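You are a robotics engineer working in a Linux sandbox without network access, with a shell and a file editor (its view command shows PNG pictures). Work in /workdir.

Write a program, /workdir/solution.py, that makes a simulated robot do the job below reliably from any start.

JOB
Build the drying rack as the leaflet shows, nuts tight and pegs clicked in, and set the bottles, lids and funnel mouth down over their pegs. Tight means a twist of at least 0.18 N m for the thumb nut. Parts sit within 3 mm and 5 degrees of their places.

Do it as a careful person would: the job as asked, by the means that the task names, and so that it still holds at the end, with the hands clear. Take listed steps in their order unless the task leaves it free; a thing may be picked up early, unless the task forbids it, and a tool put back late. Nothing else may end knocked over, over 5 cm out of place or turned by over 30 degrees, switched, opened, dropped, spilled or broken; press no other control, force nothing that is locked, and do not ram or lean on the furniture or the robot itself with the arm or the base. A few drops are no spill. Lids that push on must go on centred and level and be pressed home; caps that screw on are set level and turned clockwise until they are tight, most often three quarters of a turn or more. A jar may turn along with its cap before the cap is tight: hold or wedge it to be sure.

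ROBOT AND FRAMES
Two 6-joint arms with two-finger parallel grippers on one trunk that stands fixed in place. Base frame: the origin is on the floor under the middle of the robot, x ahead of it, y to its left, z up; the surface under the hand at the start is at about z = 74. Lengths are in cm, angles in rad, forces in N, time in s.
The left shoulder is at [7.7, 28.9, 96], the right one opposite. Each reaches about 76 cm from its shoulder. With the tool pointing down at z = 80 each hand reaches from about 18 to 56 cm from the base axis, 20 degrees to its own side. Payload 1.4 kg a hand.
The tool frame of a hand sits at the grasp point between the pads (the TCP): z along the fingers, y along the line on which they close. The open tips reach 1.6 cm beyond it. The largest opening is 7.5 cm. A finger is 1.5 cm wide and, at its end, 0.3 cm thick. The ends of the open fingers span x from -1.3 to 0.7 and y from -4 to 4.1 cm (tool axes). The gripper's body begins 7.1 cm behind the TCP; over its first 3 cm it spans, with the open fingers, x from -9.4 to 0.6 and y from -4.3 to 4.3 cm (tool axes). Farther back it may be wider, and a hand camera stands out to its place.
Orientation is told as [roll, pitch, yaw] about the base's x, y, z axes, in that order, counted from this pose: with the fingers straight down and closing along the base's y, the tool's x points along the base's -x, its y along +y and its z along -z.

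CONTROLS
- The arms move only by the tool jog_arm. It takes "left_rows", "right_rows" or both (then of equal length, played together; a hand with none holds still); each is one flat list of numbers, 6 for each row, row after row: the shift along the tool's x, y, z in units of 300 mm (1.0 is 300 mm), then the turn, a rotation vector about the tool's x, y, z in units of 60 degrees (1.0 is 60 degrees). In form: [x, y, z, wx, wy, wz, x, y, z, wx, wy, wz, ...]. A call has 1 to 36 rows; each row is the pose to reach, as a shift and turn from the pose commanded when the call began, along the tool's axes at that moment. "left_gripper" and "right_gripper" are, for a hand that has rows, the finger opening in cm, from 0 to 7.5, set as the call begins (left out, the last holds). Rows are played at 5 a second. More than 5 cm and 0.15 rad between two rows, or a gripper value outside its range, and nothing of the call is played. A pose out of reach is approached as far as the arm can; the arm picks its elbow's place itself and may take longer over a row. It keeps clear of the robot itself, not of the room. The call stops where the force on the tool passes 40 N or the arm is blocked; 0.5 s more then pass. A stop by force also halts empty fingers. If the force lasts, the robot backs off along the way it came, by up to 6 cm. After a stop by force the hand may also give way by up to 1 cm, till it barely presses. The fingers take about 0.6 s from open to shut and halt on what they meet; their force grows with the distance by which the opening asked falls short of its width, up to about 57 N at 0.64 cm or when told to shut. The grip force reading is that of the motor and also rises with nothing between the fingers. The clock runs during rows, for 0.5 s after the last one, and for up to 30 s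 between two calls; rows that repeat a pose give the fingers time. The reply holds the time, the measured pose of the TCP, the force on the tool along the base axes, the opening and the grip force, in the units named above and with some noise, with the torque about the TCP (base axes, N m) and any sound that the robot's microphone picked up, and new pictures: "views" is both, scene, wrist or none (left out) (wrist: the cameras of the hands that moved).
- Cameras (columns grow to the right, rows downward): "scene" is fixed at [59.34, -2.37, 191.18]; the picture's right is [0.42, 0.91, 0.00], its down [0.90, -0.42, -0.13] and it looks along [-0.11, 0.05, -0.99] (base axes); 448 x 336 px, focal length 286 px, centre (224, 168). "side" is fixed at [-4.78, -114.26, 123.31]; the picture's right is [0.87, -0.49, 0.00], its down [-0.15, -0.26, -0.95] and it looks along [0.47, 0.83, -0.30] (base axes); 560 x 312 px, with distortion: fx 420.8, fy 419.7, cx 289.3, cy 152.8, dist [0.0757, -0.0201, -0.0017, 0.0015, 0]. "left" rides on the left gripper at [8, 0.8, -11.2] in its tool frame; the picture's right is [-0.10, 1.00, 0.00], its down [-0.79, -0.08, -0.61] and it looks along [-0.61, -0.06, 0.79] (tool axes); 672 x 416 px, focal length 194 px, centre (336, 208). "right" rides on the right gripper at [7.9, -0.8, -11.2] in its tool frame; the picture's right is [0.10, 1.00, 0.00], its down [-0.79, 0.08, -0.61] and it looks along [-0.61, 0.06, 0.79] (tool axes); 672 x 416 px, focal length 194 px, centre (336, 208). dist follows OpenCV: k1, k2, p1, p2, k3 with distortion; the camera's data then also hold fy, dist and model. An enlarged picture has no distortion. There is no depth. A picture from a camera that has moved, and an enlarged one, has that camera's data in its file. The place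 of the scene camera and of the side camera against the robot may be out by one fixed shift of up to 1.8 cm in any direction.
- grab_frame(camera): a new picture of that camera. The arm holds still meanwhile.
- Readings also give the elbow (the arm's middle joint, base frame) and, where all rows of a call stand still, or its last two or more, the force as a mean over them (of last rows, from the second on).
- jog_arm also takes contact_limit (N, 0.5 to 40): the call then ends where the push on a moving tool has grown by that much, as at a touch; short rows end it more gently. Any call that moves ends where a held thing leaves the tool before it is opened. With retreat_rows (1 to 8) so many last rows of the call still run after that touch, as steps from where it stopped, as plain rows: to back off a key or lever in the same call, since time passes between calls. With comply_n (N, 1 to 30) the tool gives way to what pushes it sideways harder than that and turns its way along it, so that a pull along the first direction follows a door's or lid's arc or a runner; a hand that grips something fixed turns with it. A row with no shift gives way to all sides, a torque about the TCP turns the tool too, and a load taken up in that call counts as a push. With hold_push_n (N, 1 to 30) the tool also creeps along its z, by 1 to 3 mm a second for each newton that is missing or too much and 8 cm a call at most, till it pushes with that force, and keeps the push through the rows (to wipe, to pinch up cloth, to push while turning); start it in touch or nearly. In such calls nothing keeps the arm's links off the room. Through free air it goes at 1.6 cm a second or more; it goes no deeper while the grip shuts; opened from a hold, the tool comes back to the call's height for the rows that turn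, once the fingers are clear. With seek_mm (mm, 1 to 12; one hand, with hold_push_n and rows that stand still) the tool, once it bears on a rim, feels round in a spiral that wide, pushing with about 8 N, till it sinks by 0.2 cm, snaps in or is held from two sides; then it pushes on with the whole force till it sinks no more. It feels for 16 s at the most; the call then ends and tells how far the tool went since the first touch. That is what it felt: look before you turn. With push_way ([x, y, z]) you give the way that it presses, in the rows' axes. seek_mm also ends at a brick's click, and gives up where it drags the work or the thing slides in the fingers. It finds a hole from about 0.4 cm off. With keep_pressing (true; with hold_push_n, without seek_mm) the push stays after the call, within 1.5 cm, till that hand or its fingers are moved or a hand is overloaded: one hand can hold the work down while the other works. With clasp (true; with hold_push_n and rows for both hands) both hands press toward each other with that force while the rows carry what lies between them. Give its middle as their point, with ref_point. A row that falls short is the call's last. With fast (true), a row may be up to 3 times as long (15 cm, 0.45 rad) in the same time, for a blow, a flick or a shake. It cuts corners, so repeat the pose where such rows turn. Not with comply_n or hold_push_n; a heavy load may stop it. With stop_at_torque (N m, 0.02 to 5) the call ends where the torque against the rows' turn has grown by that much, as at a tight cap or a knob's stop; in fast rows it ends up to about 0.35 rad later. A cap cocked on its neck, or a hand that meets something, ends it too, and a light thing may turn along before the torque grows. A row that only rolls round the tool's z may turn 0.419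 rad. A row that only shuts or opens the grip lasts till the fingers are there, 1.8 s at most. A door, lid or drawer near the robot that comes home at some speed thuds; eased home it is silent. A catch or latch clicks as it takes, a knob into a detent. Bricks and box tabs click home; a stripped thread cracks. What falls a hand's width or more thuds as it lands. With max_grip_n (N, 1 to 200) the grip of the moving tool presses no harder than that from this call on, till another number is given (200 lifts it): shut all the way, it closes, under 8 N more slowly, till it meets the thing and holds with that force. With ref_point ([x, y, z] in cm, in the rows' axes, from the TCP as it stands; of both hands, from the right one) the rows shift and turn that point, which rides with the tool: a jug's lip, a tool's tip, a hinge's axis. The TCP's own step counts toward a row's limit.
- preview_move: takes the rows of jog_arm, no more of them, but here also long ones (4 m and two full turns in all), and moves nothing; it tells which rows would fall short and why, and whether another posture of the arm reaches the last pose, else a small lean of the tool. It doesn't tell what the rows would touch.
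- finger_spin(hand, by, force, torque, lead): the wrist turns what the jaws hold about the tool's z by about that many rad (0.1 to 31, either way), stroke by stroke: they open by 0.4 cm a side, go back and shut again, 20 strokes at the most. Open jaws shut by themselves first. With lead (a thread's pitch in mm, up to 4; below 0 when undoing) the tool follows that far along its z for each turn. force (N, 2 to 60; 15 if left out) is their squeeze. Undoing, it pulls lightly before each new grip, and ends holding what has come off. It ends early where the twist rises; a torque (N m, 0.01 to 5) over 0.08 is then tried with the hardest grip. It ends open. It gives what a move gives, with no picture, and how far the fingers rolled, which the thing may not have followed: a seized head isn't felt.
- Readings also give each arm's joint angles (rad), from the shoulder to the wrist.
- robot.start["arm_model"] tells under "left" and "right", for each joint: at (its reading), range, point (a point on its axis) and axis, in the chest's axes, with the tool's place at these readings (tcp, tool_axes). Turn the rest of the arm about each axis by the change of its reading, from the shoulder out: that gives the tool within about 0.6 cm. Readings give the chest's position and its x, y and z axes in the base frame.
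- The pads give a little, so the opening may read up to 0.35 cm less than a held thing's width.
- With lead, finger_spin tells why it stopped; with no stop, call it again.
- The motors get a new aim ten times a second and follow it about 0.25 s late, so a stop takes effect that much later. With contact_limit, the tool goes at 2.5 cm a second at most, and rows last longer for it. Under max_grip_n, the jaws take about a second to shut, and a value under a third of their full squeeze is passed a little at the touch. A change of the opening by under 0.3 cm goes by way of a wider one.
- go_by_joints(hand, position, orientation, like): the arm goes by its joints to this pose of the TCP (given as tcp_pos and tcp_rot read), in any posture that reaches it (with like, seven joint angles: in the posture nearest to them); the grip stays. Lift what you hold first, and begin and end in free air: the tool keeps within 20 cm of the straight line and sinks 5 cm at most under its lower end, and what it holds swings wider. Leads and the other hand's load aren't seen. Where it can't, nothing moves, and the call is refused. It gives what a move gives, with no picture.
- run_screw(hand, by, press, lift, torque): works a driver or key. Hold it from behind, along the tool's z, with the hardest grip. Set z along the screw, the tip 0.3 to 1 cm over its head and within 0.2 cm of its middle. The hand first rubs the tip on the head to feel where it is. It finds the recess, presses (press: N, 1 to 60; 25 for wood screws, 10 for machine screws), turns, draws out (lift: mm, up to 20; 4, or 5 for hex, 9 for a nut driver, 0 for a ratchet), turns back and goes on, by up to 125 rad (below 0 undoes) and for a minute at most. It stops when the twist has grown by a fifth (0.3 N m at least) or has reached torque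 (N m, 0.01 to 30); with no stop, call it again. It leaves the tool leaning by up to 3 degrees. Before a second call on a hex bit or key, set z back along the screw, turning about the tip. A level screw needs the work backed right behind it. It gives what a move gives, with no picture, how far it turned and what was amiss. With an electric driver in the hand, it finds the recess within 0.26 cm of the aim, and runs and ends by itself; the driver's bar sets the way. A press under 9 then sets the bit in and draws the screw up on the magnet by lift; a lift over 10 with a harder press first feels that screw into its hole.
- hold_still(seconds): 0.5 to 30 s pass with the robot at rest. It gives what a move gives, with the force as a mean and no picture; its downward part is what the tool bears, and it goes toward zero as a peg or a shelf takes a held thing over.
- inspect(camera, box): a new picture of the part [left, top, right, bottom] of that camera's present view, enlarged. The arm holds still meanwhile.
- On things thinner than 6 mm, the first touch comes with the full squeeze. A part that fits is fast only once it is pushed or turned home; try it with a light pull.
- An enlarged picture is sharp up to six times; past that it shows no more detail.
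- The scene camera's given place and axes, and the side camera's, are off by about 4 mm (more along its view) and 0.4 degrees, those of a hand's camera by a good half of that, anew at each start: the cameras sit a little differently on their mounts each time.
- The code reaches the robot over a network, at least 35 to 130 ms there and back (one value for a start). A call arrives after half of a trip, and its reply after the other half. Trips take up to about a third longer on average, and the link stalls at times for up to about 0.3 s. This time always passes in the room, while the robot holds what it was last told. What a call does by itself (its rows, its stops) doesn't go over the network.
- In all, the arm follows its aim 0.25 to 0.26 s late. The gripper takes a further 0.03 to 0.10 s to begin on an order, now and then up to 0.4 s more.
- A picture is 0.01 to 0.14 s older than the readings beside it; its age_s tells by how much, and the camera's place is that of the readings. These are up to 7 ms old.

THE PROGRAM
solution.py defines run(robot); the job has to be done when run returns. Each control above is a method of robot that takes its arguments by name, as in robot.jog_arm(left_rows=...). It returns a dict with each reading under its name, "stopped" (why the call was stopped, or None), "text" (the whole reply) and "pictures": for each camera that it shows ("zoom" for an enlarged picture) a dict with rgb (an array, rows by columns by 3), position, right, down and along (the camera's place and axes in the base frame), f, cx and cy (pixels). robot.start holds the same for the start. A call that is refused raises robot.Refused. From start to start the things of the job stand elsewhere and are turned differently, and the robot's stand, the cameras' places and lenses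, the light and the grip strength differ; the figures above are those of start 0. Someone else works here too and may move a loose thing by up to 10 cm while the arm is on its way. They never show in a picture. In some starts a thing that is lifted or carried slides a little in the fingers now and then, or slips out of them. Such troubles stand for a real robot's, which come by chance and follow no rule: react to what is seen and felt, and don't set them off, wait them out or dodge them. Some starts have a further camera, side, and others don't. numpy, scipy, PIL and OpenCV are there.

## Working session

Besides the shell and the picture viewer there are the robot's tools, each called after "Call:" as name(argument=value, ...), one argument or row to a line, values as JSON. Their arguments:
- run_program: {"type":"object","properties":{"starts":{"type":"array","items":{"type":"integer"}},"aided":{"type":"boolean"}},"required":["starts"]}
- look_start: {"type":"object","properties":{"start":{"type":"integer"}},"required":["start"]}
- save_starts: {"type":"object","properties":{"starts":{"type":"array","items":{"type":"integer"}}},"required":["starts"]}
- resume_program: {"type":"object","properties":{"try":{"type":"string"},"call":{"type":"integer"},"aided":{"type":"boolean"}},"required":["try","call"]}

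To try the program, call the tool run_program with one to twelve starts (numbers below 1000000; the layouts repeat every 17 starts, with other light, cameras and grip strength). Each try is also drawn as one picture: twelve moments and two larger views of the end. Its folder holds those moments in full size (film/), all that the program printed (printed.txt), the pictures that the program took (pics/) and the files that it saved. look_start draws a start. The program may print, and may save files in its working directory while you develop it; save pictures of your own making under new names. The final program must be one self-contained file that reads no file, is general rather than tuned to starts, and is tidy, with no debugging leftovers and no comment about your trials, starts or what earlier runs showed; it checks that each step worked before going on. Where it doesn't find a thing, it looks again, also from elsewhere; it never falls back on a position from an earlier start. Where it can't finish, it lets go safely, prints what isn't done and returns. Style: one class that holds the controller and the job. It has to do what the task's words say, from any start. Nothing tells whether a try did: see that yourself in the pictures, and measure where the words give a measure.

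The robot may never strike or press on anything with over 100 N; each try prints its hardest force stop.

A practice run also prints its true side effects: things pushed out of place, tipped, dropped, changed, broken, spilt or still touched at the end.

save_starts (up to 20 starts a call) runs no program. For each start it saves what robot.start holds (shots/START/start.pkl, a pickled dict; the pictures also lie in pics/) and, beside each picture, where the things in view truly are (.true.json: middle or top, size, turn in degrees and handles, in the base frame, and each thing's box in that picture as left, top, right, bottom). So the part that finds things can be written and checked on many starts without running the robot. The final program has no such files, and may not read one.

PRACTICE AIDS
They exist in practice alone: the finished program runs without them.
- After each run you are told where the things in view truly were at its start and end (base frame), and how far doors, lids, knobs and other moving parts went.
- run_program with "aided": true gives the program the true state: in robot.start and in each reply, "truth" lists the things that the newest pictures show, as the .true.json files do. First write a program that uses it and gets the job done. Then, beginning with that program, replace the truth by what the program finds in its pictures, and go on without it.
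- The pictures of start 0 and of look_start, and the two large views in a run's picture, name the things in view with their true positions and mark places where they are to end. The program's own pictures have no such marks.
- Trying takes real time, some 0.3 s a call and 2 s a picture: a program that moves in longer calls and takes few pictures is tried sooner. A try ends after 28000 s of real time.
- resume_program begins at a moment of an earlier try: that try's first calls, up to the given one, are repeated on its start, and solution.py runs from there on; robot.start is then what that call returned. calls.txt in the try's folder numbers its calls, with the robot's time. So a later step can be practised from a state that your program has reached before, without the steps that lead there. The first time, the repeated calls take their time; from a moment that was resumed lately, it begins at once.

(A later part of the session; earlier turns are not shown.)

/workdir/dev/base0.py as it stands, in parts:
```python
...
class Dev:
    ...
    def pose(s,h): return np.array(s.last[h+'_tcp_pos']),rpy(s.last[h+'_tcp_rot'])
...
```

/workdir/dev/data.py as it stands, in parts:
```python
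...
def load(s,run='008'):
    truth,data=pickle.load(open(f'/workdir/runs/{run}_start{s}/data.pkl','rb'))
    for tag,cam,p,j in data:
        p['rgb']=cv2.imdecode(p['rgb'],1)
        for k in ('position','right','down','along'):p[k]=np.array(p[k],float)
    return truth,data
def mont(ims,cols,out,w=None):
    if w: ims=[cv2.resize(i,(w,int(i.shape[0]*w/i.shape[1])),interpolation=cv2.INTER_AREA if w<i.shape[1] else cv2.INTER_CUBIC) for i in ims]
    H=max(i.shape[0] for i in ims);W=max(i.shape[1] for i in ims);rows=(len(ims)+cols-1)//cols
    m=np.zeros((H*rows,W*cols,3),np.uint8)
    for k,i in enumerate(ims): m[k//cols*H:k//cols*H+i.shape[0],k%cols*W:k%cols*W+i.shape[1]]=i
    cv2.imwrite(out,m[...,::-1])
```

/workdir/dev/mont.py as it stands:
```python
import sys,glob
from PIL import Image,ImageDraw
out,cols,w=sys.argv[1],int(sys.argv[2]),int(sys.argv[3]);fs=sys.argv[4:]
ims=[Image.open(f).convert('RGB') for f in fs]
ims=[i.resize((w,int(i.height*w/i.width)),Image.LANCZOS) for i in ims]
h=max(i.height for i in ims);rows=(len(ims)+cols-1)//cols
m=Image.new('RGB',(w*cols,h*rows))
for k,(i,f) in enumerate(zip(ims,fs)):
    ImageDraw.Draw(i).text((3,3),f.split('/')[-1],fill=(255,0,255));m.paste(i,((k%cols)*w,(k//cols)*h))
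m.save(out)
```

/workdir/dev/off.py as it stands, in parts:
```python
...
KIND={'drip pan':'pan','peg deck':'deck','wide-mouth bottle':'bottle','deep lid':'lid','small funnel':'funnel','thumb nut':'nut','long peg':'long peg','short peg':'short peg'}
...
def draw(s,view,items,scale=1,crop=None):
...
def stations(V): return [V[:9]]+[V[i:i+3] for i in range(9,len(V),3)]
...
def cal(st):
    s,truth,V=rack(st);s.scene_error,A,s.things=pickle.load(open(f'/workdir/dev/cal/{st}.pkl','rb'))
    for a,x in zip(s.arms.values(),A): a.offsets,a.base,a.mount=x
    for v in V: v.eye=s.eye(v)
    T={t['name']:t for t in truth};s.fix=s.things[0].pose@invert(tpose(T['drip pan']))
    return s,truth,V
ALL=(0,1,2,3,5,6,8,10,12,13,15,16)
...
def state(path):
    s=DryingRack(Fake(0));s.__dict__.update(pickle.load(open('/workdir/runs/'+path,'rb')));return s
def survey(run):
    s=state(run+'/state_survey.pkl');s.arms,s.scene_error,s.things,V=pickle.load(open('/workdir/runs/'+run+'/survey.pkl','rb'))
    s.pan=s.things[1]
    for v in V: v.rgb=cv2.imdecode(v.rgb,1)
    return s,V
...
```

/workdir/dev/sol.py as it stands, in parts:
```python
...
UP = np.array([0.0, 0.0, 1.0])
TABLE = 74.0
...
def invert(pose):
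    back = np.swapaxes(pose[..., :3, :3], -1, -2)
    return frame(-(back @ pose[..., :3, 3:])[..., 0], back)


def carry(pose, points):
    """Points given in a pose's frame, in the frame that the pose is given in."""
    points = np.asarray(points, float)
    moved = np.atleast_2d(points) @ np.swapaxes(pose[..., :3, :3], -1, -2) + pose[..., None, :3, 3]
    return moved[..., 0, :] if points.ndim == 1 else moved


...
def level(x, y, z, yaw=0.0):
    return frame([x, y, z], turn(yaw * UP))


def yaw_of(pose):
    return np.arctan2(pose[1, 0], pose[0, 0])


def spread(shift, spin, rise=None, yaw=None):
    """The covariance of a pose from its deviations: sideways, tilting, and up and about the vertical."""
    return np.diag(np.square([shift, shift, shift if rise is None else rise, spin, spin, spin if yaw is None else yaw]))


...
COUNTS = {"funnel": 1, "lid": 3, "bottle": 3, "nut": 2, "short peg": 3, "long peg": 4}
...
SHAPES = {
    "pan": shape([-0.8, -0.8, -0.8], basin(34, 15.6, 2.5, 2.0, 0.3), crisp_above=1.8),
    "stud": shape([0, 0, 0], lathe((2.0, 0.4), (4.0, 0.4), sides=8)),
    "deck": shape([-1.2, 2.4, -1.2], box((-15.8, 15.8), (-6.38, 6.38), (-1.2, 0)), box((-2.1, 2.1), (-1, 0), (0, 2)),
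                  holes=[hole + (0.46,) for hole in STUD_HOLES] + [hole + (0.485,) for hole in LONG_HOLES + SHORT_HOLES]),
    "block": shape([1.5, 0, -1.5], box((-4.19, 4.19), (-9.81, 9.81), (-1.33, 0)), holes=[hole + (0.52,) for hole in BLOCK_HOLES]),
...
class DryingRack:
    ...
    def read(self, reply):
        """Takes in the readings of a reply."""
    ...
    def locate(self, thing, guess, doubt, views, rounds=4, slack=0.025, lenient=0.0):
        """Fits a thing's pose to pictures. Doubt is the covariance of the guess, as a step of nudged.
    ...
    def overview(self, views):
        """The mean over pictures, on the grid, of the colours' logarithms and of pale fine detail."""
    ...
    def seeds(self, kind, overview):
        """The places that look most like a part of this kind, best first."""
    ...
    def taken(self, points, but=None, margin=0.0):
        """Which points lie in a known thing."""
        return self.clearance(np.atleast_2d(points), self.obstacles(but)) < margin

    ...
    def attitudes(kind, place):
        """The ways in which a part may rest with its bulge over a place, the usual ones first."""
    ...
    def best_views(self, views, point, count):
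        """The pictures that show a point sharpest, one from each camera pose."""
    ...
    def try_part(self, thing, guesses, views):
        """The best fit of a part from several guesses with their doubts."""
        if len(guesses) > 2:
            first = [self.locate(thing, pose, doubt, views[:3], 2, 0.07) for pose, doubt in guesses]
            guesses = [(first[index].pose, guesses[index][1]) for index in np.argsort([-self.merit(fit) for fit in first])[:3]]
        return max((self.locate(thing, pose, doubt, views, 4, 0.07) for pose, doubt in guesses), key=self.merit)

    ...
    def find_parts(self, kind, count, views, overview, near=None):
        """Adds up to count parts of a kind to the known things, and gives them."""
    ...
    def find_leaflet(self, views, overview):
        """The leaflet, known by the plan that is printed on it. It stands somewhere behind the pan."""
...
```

```bash
cd /workdir; grep "  (" runs/033_start13/out.txt | tail -14 | cut -c1-150; grep "  (" runs/033_start0/out.txt | tail -4| cut -c1-150;  a=($(ls runs/033_start13/dbg/*.jpg | tail -4)); b=($(ls runs/033_start0/dbg/*.jpg | tail -2)); python3 dev/mont.py /tmp/m.png 3 500 ${a[@]} ${b[@]}
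```

```text
[161s c32 #112]   (12) gauge nut score 0.79 80 moved [ 0.   -0.    0.   -0.02 -0.04  0.03]
[161s c32 #112]   (13) rack deck score 0.63 169 moved [ 0.01 -0.01 -0.02  0.05  0.1  -0.05]
[172s c33 #119]   (14) rack deck score 0.69 199 moved [-0.02 -0.03 -0.02 -0.08 -0.06 -0.01]
[172s c33 #119]   (15) check nut score 0.67 98 moved [-0.07 -0.03  0.05 -0.33  0.07  0.45]
[180s c33 #126]   (16) rack deck score 0.64 172 moved [ 0.23  0.06  0.1  -0.02  0.08 -0.38]
[180s c33 #126]   (17) check nut score 0.49 94 moved [-0.01  0.08 -0.1   0.91 -0.26 -0.1 ]
[218s c33 #145]   (18) rack deck score 0.64 177 moved [-0.05  0.03 -0.    0.14 -0.05 -0.02]
[218s c33 #145]   (19) check nut score 0.44 94 moved [-0.02  0.03 -0.09 -0.28  0.28  0.24]
[284s c34 #174]   (20) rack deck score 0.66 176 moved [-0.01  0.   -0.04 -0.12 -0.04  0.03]
[284s c34 #174]   (21) check nut score 0.47 94 moved [ 0.   -0.02 -0.22 -0.42  0.09 -0.31]
[349s c34 #201]   (22) rack deck score 0.65 170 moved [ 0.05  0.03  0.02 -0.06  0.09  0.19]
[349s c34 #201]   (23) check nut score 0.4 94 moved [ 0.11  0.04 -0.22  0.14 -0.85  1.18]
[408s c35 #225]   (24) rack deck score 0.64 173 moved [ 0.11 -0.07  0.03  0.13  0.01  0.02]
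[408s c35 #225]   (25) check nut score 0.36 94 moved [ 0.08 -0.08 -0.19 -0.74 -0.67  0.45]
[475s c39 #241]   (28) rack deck score 0.78 161 moved [ 0.09 -0.13 -0.04 -0.06  0.08 -0.13]
[475s c39 #241]   (29) check nut score 0.54 96 moved [ 0.05 -0.08 -0.06  0.31 -0.08  0.05]
[483s c39 #243]   (30) examine nut score 0.81 75 moved [ 0.05  0.02 -0.17  0.29 -4.93 -0.23]
[485s c39 #246]   (31) examine nut score 0.89 65 moved [ 0.03  0.04 -0.02  0.05 -0.   -0.22]
```

View /tmp/m.png

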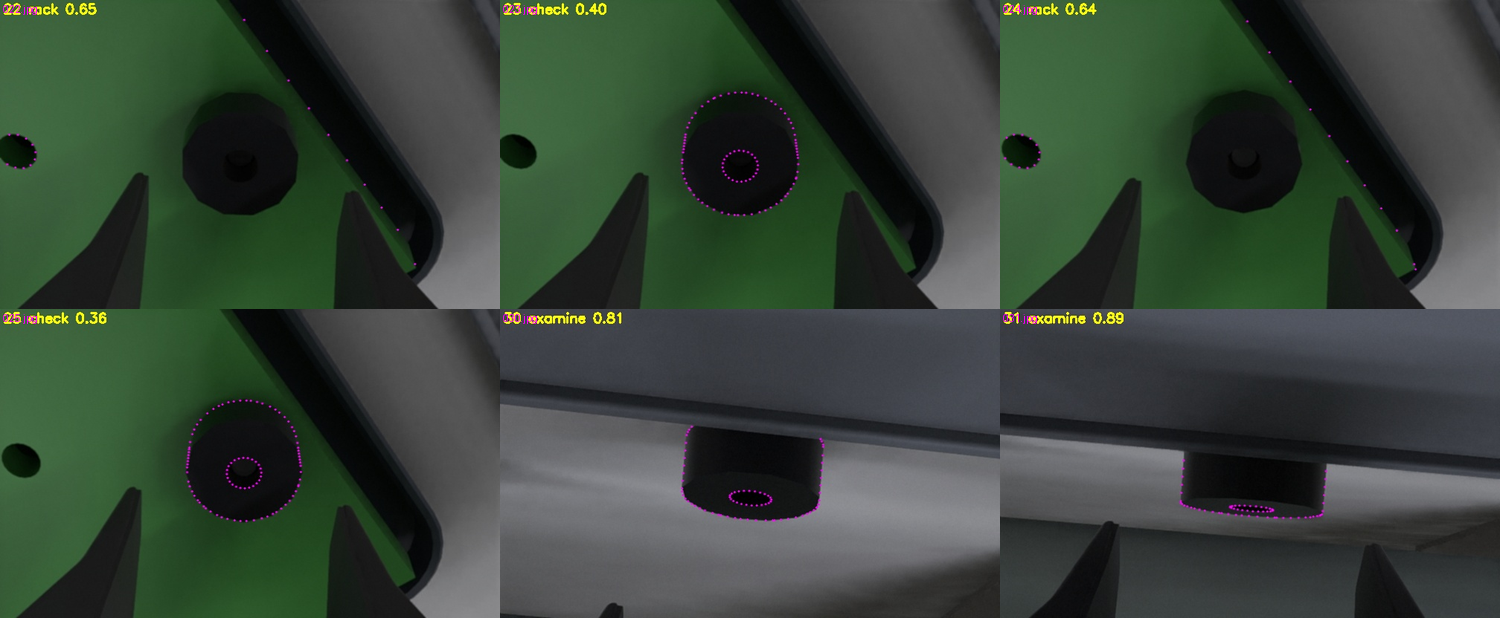

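```bash
cd /workdir/dev; cat > /tmp/q.py <<'EOF'
from off import *
s=state('033_start0/state_1.pkl');s.grasp_sets={}
for t in s.things: print(t.kind,t.state,t.pose[:3,3],t.pose[:3,2],round(np.degrees(yaw_of(t.pose))))
EOF
./py /tmp/q.py; head -12 ../runs/033_start0/out.txt | cut -c1-200; grep -n "unsteady" ../runs/033_start*/out.txt | wc -l; awk '/STEP 0/{f=1} f' ../runs/033_start0/out.txt | head -40 | cut -c1-170
```

```text
stand fixed [0. 0. 0.] [0. 0. 1.] 0
pan placed [53.58  6.81 74.04] [0. 0. 1.] -91
deck placed [53.58  6.81 76.84] [0. 0. 1.] -91
block loose [ 53.76 -25.71  75.96] [ 0. -0.  1.] 0
stud placed [53.29 -7.39 74.07] [0. 0. 1.] -91
stud placed [53.87 21.   74.  ] [0. 0. 1.] -91
tray fixed [51.29 39.85 74.  ] [0. 0. 1.] 0
tray fixed [ 51.06 -25.71  74.  ] [0. 0. 1.] 0
leaflet fixed [73.91  0.32 74.  ] [-0.  0.  1.] 7
funnel loose [64.99 56.9  74.11] [-0.02 -0.05  1.  ] 0
lid loose [47.47 56.21 73.98] [-0.    0.02  1.  ] 0
lid loose [63.43 44.86 74.57] [-0.03 -0.03  1.  ] 0
lid loose [41.92 45.44 74.6 ] [0.02 0.02 1.  ] 0
bottle loose [ 44.74 -33.49  76.75] [-1.   -0.   -0.01] -90
bottle loose [ 44.78 -25.87  76.76] [-1.    0.   -0.01] -90
bottle loose [ 44.81 -18.25  76.76] [-1.  0. -0.] -90
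nut loose [ 69.93 -29.76  74.11] [0.09 0.01 1.  ] 0
nut placed [53.37 -7.33 76.75] [ 0. -0.  1.] -69
short peg loose [34.58  5.98 74.18] [0.   0.01 1.  ] 0
short peg loose [ 40.22 -40.86  74.14] [-0.01  0.04  1.  ] 0
short peg loose [ 68.18 -10.6   75.06] [ 0.04  1.   -0.05] 178
long peg loose [ 35.29 -12.89  74.13] [ 0.01 -0.02  1.  ] 0
long peg loose [ 64.14 -41.85  74.16] [-0.02  0.02  1.  ] 0
long peg loose [ 73.72 -37.19  74.43] [ 0. -0.  1.] 0
long peg loose [72.96  7.72 75.2 ] [ 0.13 -0.99 -0.01] 7
[33s c2 #39] travel left 1 2.0 [ 66. -14.  20.  72.   0.  -0.]
[62s c2 #68] travel right 1 2.0 [-66. -14.  20.  72.  -0.   0.]
[67s c2 #69] fingertips 0.878 868 [-0.12 -0.18 -0.07  0.1   0.07  0.07]
[67s c3 #69] fingertips 0.836 875 [ 0.18 -0.05 -0.11  0.13 -0.05 -0.03]
[67s c10 #69] calibrated 25 0.64 [array([ 0.48,  0.39, -0.57, -0.29, -2.28,  4.03]), array([ 0.41, -0.07, -0.24, -1.28, -2.04,  2.53])]
[67s c14 #69] calibrated 32 0.597 [array([ 0.41,  0.33, -0.48, -0.35, -2.33,  4.06]), array([ 0.49,  0.26, -0.29, -1.42, -2.12,  2.56])]
[67s c16 #69] leaflet [np.float64(0.03), np.float64(0.13), np.float64(0.44), np.float64(0.44), np.float64(0.07), np.float64(0.07)] [20.1  -6.4   0.03]
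[67s c16 #69] funnel 0 0 [64.75 56.5 ] [64.99 56.9  74.11] [-0.02 -0.05  1.  ] 5 384 0.48
[67s c16 #69] lid 0 0 [47.75 57.  ] [47.47 56.21 73.98] [-0.    0.02  1.  ] 5 550 0.54
[67s c17 #69] lid 0 1 [64.25 45.25] [63.43 44.86 74.57] [-0.03 -0.03  1.  ] 5 500 0.5
[67s c17 #69] lid 0 2 [42.25 46.  ] [41.92 45.44 74.6 ] [0.02 0.02 1.  ] 5 496 0.46
[67s c17 #69] bottle 0 2 [ 41.25 -34.  ] [ 44.74 -33.49  76.75] [-1.   -0.   -0.01] 5 417 0.5
4
[67s c34 #69] STEP 0 deck
[67s c34 #69] move deck left 0.4 final [51.28 35.05 75.83] [[ 0.38  0.   -0.92]
 [-0.31 -0.5   1.84]]
[67s c34 #69] travel left 3 2.0 [ 6. 37.  6. 25. -0.  2.]
[101s c34 #71]   (1) examine deck score 0.82 94 moved [ 0.09  0.03 -0.03 -0.17  0.31  0.01]
[104s c34 #74]   (2) examine deck score 0.75 107 moved [ 0.02  0.01 -0.02  0.06  0.02 -0.02]
[105s c34 #75] at grasp [ 0.02  0.    0.06 -0.01 -0.11  0.02]
[107s c34 #77] shut 1.15 1.0
[109s c34 #79]   (3) gauge deck score 0.87 99 moved [ 0.02  0.08  0.    0.27 -0.05  0.06]
[109s c34 #79] move deck left 0.2 final [50.9  35.1  78.56] [[ 0.38 -0.   -0.93]
 [-0.34 -0.6   1.78]]
[109s c34 #79] travel left 9 2.0 [-24.  61. -45.  65. -19.  61.]
[115s c34 #81]   (4) gauge deck score 0.86 104 moved [-0.01 -0.05 -0.5  -0.32  0.17 -0.2 ]
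[118s c35 #85]   (5) gauge deck score 0.89 101 moved [-0.   -0.   -0.    0.01 -0.    0.01]
[126s c35 #86] tapped 0.08 [-0.29  0.06  2.2   0.19  0.55  0.05]
[132s c35 #87] tapped 0.18 [-0.35  0.05  2.18  0.27  0.92 -0.12]
[140s c35 #89] tapped 0.28 [-0.32 -0.06  1.69 -0.34  1.39 -0.32]
[147s c35 #95]   (6) rack deck score 0.66 127 moved [-0.04  0.31  0.12  0.22  0.19  0.19]
[147s c35 #95] deck at [53.77  7.03 76.89] -89.964 [-0.19 -0.21]
[147s c35 #95] SAVED 0 call 95
[147s c35 #95] STEP 1 nut
[147s c35 #95] move nut left 1.7 final [66.06 13.12 74.01] [[ 0.61  0.   -0.79]
 [-0.71  0.    2.19]]
[147s c35 #95] travel left 9 2.0 [-17.  62. -30.  18.   4.  -4.]
[154s c35 #97]   (7) examine nut score 0.64 98 moved [-0.01  0.04 -0.26 -1.49  3.01 15.58]
[157s c35 #100]   (8) examine nut score 0.8 73 moved [ 0.   -0.06  0.05  0.06  0.22  6.16]
[158s c35 #101] at grasp [ 0.08 -0.    0.08  0.06 -0.06  0.23]
[161s c35 #103] shut 2.62 2.74
[163s c36 #105]   (9) gauge nut score 0.73 85 moved [-0.07  0.08  0.06 -0.1   0.18  0.1 ]
[163s c36 #105] move nut left 0.1 final [65.88 13.19 77.04] [[ 0.61  0.   -0.79]
 [-0.59 -0.01  2.26]]
[163s c36 #105] travel left 9 2.0 [-34.  61. -41.  37. -18.  24.]
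[172s c36 #109]   (10) gauge nut score 0.77 84 moved [-0.01  0.03  0.01  0.09 -0.15 -0.05]
[172s c36 #109]   (11) rack deck score 0.71 99 moved [-0.16 -0.05 -0.15  0.06  0.35 -0.27]
[172s c36 #109] miss 3.0 [-0.2  -0.28 -0.09 -0.15  0.37 -0.39]
[174s c36 #112]   (12) gauge nut score 0.77 85 moved [ 0.   -0.   -0.   -0.09 -0.12 -0.04]
[174s c36 #112]   (13) rack deck score 0.68 102 moved [-0.01 -0.03 -0.05 -0.09  0.01 -0.03]
[174s c36 #112] miss 1.7 [-0.03 -0.08 -0.12 -0.04  0.14 -0.15]
[181s c36 #113] tapped 0.08 [0.02 0.06 0.99 0.2  0.15 0.  ]
[187s c36 #114] tapped 0.18 [-0.09  0.1   0.57  0.36  0.43 -0.28]
```

View /workdir/runs/033_start0/film.png

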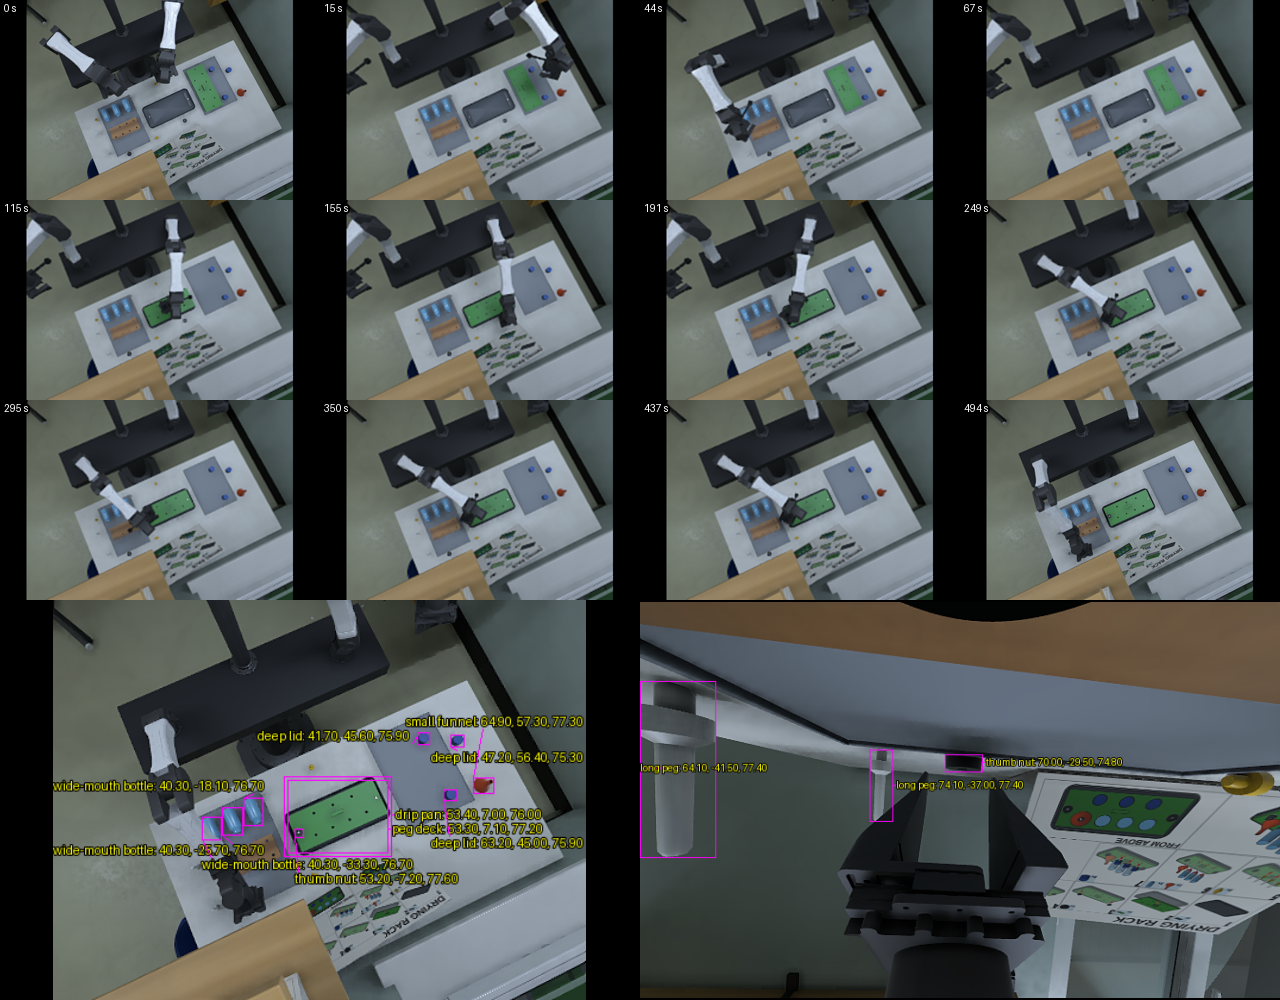

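```bash
cd /workdir; for d in 033_start0 033_start13; do grep -E "\] (long|short) peg [01] " runs/$d/out.txt | awk '{$1="";$2="";$3="";print}' | awk '$NF>0.2' | cut -c1-120; echo; done; ls runs/*/survey.pkl; cat dev/data.py
```

```text
   short peg 0 2 [34.5 6. ] [34.58 5.98 74.18] [0. 0.01 1. ] 5 369 0.49
   short peg 0 3 [ 40.25 -41. ] [ 40.22 -40.86 74.14] [-0.01 0.04 1. ] 5 390 0.47
   short peg 1 1 [68. -9.] [ 68.18 -10.6 75.06] [ 0.04 1. -0.05] 5 387 0.47
   long peg 0 0 [ 35.5 -13. ] [ 35.29 -12.89 74.13] [ 0.01 -0.02 1. ] 5 423 0.52
   long peg 0 1 [ 63.5 -41. ] [ 64.14 -41.85 74.16] [-0.02 0.02 1. ] 5 466 0.42
   long peg 0 3 [ 49. -41.75] [ 48.9 -41.68 74. ] [-0.05 0. 1. ] 5 449 0.21
   long peg 0 6 [ 72.75 -36.5 ] [ 73.72 -37.19 74.43] [ 0. -0. 1.] 5 418 0.36
   long peg 1 3 [ 49. -41.75] [ 48.45 -41.16 74.65] [ 0.39 -0.87 0.29] 5 390 0.24
   long peg 1 8 [ 68.5 -31.5] [ 68.6 -29.83 76.01] [-0.12 -0.99 -0.05] 5 406 0.22
   long peg 1 9 [68. 27.5] [68.8 26.79 75.28] [-1. 0.03 -0.05] 5 496 0.21
   long peg 1 13 [ 68.25 -27.5 ] [ 69.1 -29.38 74.77] [ 0.01 1. -0.01] 5 448 0.25
   long peg 1 14 [73.5 7. ] [72.96 7.72 75.2 ] [ 0.13 -0.99 -0.01] 5 459 0.38

   short peg 0 1 [ 52.25 -35.25] [ 51.78 -35.09 74.83] [-0.07 0. 1. ] 5 389 0.46
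   short peg 0 2 [ 21.25 -24.75] [ 21.26 -24.86 74.1 ] [-0.03 0.03 1. ] 5 356 0.43
   short peg 0 3 [ 26.75 -19.75] [ 26.86 -19.66 74.16] [-0. -0.05 1. ] 5 385 0.37
   short peg 1 3 [ 26.75 -19.75] [ 26.79 -19.73 77.06] [ 0.05 -0.01 -1. ] 5 269 0.49
   long peg 0 0 [ 59. -33.5] [ 58.25 -33.45 74.82] [-0.01 0. 1. ] 5 468 0.37
   long peg 0 2 [ 22.75 -12.75] [ 22.68 -12.53 74.2 ] [-0.01 0.01 1. ] 5 371 0.44
   long peg 0 3 [ 21. -38.5] [ 21.06 -38.71 74.14] [-0.01 -0.01 1. ] 4 349 0.39
   long peg 0 5 [ 40.75 -52. ] [ 40.74 -52.39 74.54] [-0.02 0.01 1. ] 5 458 0.26
   long peg 1 0 [ 59. -33.5] [ 59.05 -31.74 75.68] [-0.01 -1. -0. ] 5 368 0.27
   long peg 1 1 [58.75 40.75] [59.84 39.81 74.11] [-0.89 0.43 -0.16] 5 272 0.21
   long peg 1 6 [58. 16.75] [57.34 15.43 76.63] [ 0.03 1. -0. ] 5 469 0.22
   long peg 1 7 [24.5 17.75] [23.12 17.15 75.2 ] [ 1. -0.01 -0.03] 5 440 0.23
   long peg 1 10 [24.75 41.5 ] [24.04 40.91 74.67] [ 0.93 0.35 -0.15] 4 284 0.22
   long peg 1 11 [ 63.5 -21.75] [ 63.43 -22.66 75.24] [ 0.1 0.99 -0.04] 5 433 0.38

runs/009_start1/survey.pkl
runs/009_start13/survey.pkl
runs/009_start3/survey.pkl
runs/020_start13/survey.pkl
runs/027_start13/survey.pkl
runs/027_start3/survey.pkl
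runs/032_start7/survey.pkl
runs/033_start0/survey.pkl
runs/033_start13/survey.pkl
import pickle,cv2,numpy as np
def load(s,run='008'):
    truth,data=pickle.load(open(f'/workdir/runs/{run}_start{s}/data.pkl','rb'))
    for tag,cam,p,j in data:
        p['rgb']=cv2.imdecode(p['rgb'],1)
        for k in ('position','right','down','along'):p[k]=np.array(p[k],float)
    return truth,data
def mont(ims,cols,out,w=None):
    if w: ims=[cv2.resize(i,(w,int(i.shape[0]*w/i.shape[1])),interpolation=cv2.INTER_AREA if w<i.shape[1] else cv2.INTER_CUBIC) for i in ims]
    H=max(i.shape[0] for i in ims);W=max(i.shape[1] for i in ims);rows=(len(ims)+cols-1)//cols
    m=np.zeros((H*rows,W*cols,3),np.uint8)
    for k,i in enumerate(ims): m[k//cols*H:k//cols*H+i.shape[0],k%cols*W:k%cols*W+i.shape[1]]=i
    cv2.imwrite(out,m[...,::-1])
```

```bash
cd /workdir/dev; cat > det.py <<'EOF'
from off import *
import glob,json,os
RUNS=['033_start0','033_start13','027_start13','027_start3','032_start7']+sorted(d.split('/')[-2] for d in glob.glob('/workdir/runs/*/survey.pkl') if int(d.split('/')[-2][:3])>33)
def truth(st):
    T={}
    for f in glob.glob(f'/workdir/shots/{st%17}/pics/*.true.json'):
        d=json.load(open(f));d=d if isinstance(d,list) else d.get('things',d)
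        for t in d: T[(t['name'],tuple(t['centre']))]=t
    return list(T.values())
def case(name):
    if '_' in name:
        s,V=survey(name);T=truth(int(name.split('start')[1]))
        s.things=[t for t in s.things if t.kind not in COUNTS]
        for v in V: v.hands=[(p if hasattr(p,'planes') else p,q) for p,q in v.hands]
    else:
        s,T,V=cal(int(name));s.pan=[t for t in s.things if t.kind=='pan'][0]
        for t in list(s.things):
            t.state='loose'
            if t.kind in('deck','block'): s.things.append(Record(kind='tray',state='fixed',pose=level(*carry(t.pose,[0,4.8,0] if t.kind=='deck' else [-2.7,0,0])[:2],TABLE,yaw_of(t.pose))))
        s.find_leaflet(V,s.overview([v for g in stations(V) for v in g[1:]]))
    s.empty_places=[];s.grasp_sets={}
    fix=s.pan.pose[:3,3]-np.r_[[t for t in T if t['name']=='drip pan'][0]['centre'][:2],74]
    return s,V,[(KIND[t['name']],np.array(t['centre'])+fix,t['size']) for t in T if KIND[t['name']] in COUNTS]
CASES=RUNS+[str(k) for k in ALL]
def istrue(T,kind,pose):
    c=carry(pose,SHAPES[kind].length/2*UP)
    return any(k==kind and np.linalg.norm(c-p)<1.3 for k,p,_ in T)
EOF
cat > /tmp/q.py <<'EOF'
from det import *
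out=[]
for name in sys.argv[2:] if len(sys.argv)>2 else CASES[int(sys.argv[1])::2]:
    s,V,T=case(name);ov=s.overview([v for g in stations(V) for v in g[1:]])
    for kind,count in COUNTS.items():
        if kind!='long peg': s.find_parts(kind,count,V,ov);continue
        places=s.seeds(kind,ov);n=0
        for i,place in enumerate(places[:24]):
            point=np.r_[place,75.3]
            if s.taken(point,margin=.2): continue
            th=Record(kind=kind,pose=None,state='loose');shown=s.best_views(V,point,5)
            for stage in (0,1):
                f=s.try_part(th,s.attitudes(kind,place)[stage],shown)
                if f.points==0: continue
                g=s.locate(th,f.pose,spread(.15,.02),shown,3,.05,.6)
                rec=dict(name=name,i=i,stage=stage,pose=f.pose,true=istrue(T,kind,f.pose))
                for tag,x in (('f',f),('g',g)):
                    if x.points: rec[tag]=(carry(invert(x.pose),np.vstack([p.points for p in x.probes])),x.weights,np.concatenate([[k]*len(p.points) for k,p in enumerate(x.probes)]))
                out.append(rec)
        got=[r['pose'] for r in out if r['name']==name]
        for k,p,size in T:
            if k==kind and not any(np.linalg.norm(carry(q,3.37*UP)-p)<1.3 for q in got): print(name,'no candidate',p,size,[(i,q) for i,q in enumerate(places) if np.linalg.norm(q-p[:2])<3.5],flush=True)
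pickle.dump(out,open(f'/tmp/cand{sys.argv[1]}.pkl','wb'))
EOF
(./py /tmp/q.py 0 & ./py /tmp/q.py 1; wait) 2>&1 | tail -30
```

```text
13 no candidate [ 40.84 -52.86  77.4 ] [1.9, 1.9, 6.9] [(31, array([ 41.25, -53.75]))]
```

```bash
cd /workdir/dev; ls -la /tmp/cand*.pkl; cat > /tmp/q2.py <<'EOF'
from off import *
C=pickle.load(open('/tmp/cand0.pkl','rb'))+pickle.load(open('/tmp/cand1.pkl','rb'))
def feats(r,tag):
    P,w,v=r[tag];n=len(w);z=P[:,2];rad=np.hypot(P[:,0],P[:,1])
    m=lambda k:w[k].sum()/(k.sum()+6)
    a=w.mean()*n/(n+25);col=m(rad>.6);sh=m((z>2.3)&(z<6.4));tip=m((z>6.4)|(z<.9))
    return a,col,sh,tip,(col**2*sh**2*(tip+.03))**.2,np.sqrt(col*sh)
for tag in 'fg':
  for stage,up in ((0,True),(1,False)):
    R=[r for r in C if tag in r and r['stage']==stage and (r['pose'][2,2]>.9)==up]
    trues=[r for r in C if r['true'] and r['stage']==0]
    near=lambda r:any(t['name']==r['name'] and np.linalg.norm(t['pose'][:2,3]-carry(r['pose'],2*UP)[:2])<4 for t in trues)
    T=np.array([feats(r,tag) for r in R if r['true']]);F=np.array([feats(r,tag) for r in R if not r['true'] and not near(r)])
    print(tag,stage,len(T),len(F))
    for k,nm in enumerate(('all','collar','shaft','tip','geo3','geo2')):
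        print('   ',nm,np.sort(T[:,k])[:6] if len(T) else '',np.sort(F[:,k])[::-1][:6])
EOF
./py /tmp/q2.py
```

```text
-rw-r--r-- 1 agent agent 11823792 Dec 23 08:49 /tmp/cand0.pkl
-rw-r--r-- 1 agent agent 10230410 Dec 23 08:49 /tmp/cand1.pkl
f 0 63 268
    all [0.21 0.22 0.26 0.29 0.34 0.36] [0.32 0.29 0.28 0.28 0.25 0.25]
    collar [0.12 0.15 0.19 0.2  0.27 0.29] [0.4  0.39 0.33 0.3  0.29 0.28]
    shaft [0.32 0.38 0.4  0.41 0.41 0.43] [0.73 0.5  0.43 0.38 0.36 0.32]
    tip [0.13 0.17 0.21 0.21 0.21 0.22] [0.41 0.4  0.38 0.32 0.32 0.32]
    geo3 [0.22 0.23 0.26 0.28 0.35 0.37] [0.28 0.26 0.25 0.25 0.25 0.25]
    geo2 [0.22 0.22 0.28 0.31 0.38 0.38] [0.28 0.26 0.26 0.26 0.26 0.24]
f 1 28 262
    all [0.19 0.19 0.2  0.21 0.21 0.22] [0.49 0.48 0.48 0.47 0.46 0.46]
    collar [0.07 0.1  0.12 0.12 0.13 0.14] [0.48 0.44 0.42 0.41 0.4  0.4 ]
    shaft [0.18 0.2  0.26 0.28 0.29 0.3 ] [0.79 0.75 0.75 0.74 0.73 0.73]
    tip [0.09 0.15 0.17 0.17 0.18 0.19] [0.48 0.46 0.45 0.44 0.43 0.41]
    geo3 [0.17 0.19 0.2  0.2  0.2  0.21] [0.45 0.42 0.42 0.42 0.41 0.4 ]
    geo2 [0.15 0.18 0.19 0.2  0.21 0.21] [0.47 0.44 0.43 0.43 0.41 0.41]
g 0 63 268
    all [0.23 0.24 0.27 0.32 0.35 0.36] [0.34 0.32 0.3  0.29 0.28 0.28]
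    collar [0.15 0.2  0.21 0.26 0.29 0.32] [0.4  0.38 0.34 0.32 0.32 0.32]
    shaft [0.31 0.32 0.38 0.38 0.39 0.39] [0.75 0.52 0.49 0.39 0.36 0.32]
    tip [0.17 0.18 0.21 0.25 0.26 0.28] [0.36 0.34 0.34 0.33 0.33 0.32]
    geo3 [0.23 0.25 0.28 0.32 0.36 0.36] [0.32 0.29 0.28 0.28 0.28 0.26]
    geo2 [0.24 0.25 0.28 0.36 0.37 0.37] [0.31 0.3  0.28 0.27 0.26 0.26]
g 1 28 262
    all [0.16 0.18 0.2  0.2  0.2  0.21] [0.5  0.5  0.48 0.47 0.46 0.46]
    collar [0.07 0.1  0.13 0.13 0.13 0.14] [0.46 0.41 0.41 0.4  0.39 0.39]
    shaft [0.15 0.21 0.26 0.26 0.26 0.29] [0.79 0.76 0.75 0.74 0.74 0.73]
    tip [0.14 0.15 0.15 0.17 0.18 0.18] [0.49 0.48 0.46 0.44 0.42 0.42]
    geo3 [0.16 0.17 0.17 0.2  0.2  0.21] [0.46 0.45 0.42 0.42 0.42 0.41]
    geo2 [0.14 0.16 0.17 0.19 0.2  0.21] [0.47 0.47 0.45 0.43 0.42 0.42]
```

```bash
cd /workdir/dev; cat > /tmp/q3.py <<'EOF'
exec(open('/tmp/q2.py').read().split('for tag in')[0])
from det import *
trues=[r for r in C if r['true'] and r['stage']==0 and 'f' in r]
near=lambda r:any(t['name']==r['name'] and np.linalg.norm(t['pose'][:2,3]-carry(r['pose'],2*UP)[:2])<4 for t in trues)
F=sorted([r for r in C if 'f' in r and not r['true'] and not near(r)],key=lambda r:-feats(r,'f')[0])
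for r in F[:22]: print(r['name'],r['stage'],r['i'],r['pose'][:3,3],r['pose'][:3,2],round(feats(r,'f')[0],2))
W=sorted(trues,key=lambda r:feats(r,'f')[0])[:4]
ims=[]
for r in [F[0],F[2],F[6],F[12]]+W[:3]:
    s,V,T=case(r['name']);th=Record(kind='long peg');print(r['name'],r['pose'][:3,3]-s.pan.pose[:3,3],[t.pose[:3,3]-s.pan.pose[:3,3] for t in s.things if t.kind=='leaflet'])
    vs=s.best_views(V,carry(r['pose'],1.3*UP),5);ims+=[draw(s,v,[(th,r['pose'])],3,180) for v in (vs*2)[:5]]
data.mont([ims[i*5+j] for j in range(5) for i in range(7)],7,'/tmp/m.png')
EOF
./py /tmp/q3.py
```

```text
032_start7 1 18 [63.57  6.06 75.01] [-0.03 -1.    0.02] 0.49
16 1 15 [63.27 16.09 74.98] [ 0.06 -1.   -0.01] 0.48
8 1 15 [72.4  -8.67 74.81] [0.05 1.   0.04] 0.48
10 1 13 [72.88 24.75 75.02] [ 0.14 -0.99 -0.03] 0.47
8 1 14 [72.96  2.17 75.09] [ 0.15  0.99 -0.04] 0.46
12 1 16 [61.65  6.06 74.9 ] [-0.07  1.   -0.01] 0.46
12 1 19 [62.41 -2.43 74.97] [ 0.16 -0.99 -0.04] 0.46
10 1 12 [75.    1.35 75.18] [ 0.14 -0.99 -0.04] 0.45
032_start7 1 21 [63.92 18.79 74.73] [-0.11 -0.99  0.08] 0.44
10 1 20 [74.6   8.04 74.77] [-0.1   0.99  0.02] 0.43
027_start3 1 20 [71.49 17.68 75.17] [ 0.11 -0.99 -0.01] 0.43
033_start13 1 16 [65.25  8.42 74.89] [-0.07 -1.    0.03] 0.43
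027_start3 1 23 [72.07  7.59 75.22] [ 0.19 -0.98 -0.07] 0.42
032_start7 1 23 [ 63.32 -25.24  75.24] [ 0.    1.   -0.02] 0.42
13 1 15 [65.1   7.5  74.99] [-0.06 -1.    0.04] 0.41
6 1 20 [73.39  5.96 75.58] [ 0.21  0.97 -0.14] 0.41
2 1 16 [ 69.5  -14.14  74.63] [-0.08  1.    0.  ] 0.41
027_start13 1 16 [64.78  5.51 75.08] [ 0.09  1.   -0.02] 0.41
2 1 22 [66.09 25.62 74.8 ] [ 0.09 -1.   -0.  ] 0.41
2 1 9 [66.56 12.96 75.22] [ 0.1  -0.99 -0.01] 0.41
6 1 14 [ 73.36 -15.05  75.31] [ 0.13  0.99 -0.07] 0.4
033_start13 1 22 [64.47 -4.62 75.19] [ 0.05  1.   -0.01] 0.4
032_start7 [20.47  3.8   1.03] [array([20.9 , -4.97,  0.01])]
8 [ 19.06 -10.8    0.78] [array([19.56, -5.36, -0.02])]
12 [18.91 -4.31  0.95] [array([18.74, -1.41, -0.01])]
027_start3 [18.42 -4.54  1.23] [array([18.74, -2.61,  0.01])]
033_start0 [ -4.91 -48.4    0.03] [array([20.1 , -6.4 ,  0.03])]
027_start13 [ -3.49 -49.34   0.19] [array([20.69,  2.81,  0.  ])]
033_start13 [ -3.48 -49.4    0.55] [array([20.83,  2.81,  0.  ])]
```

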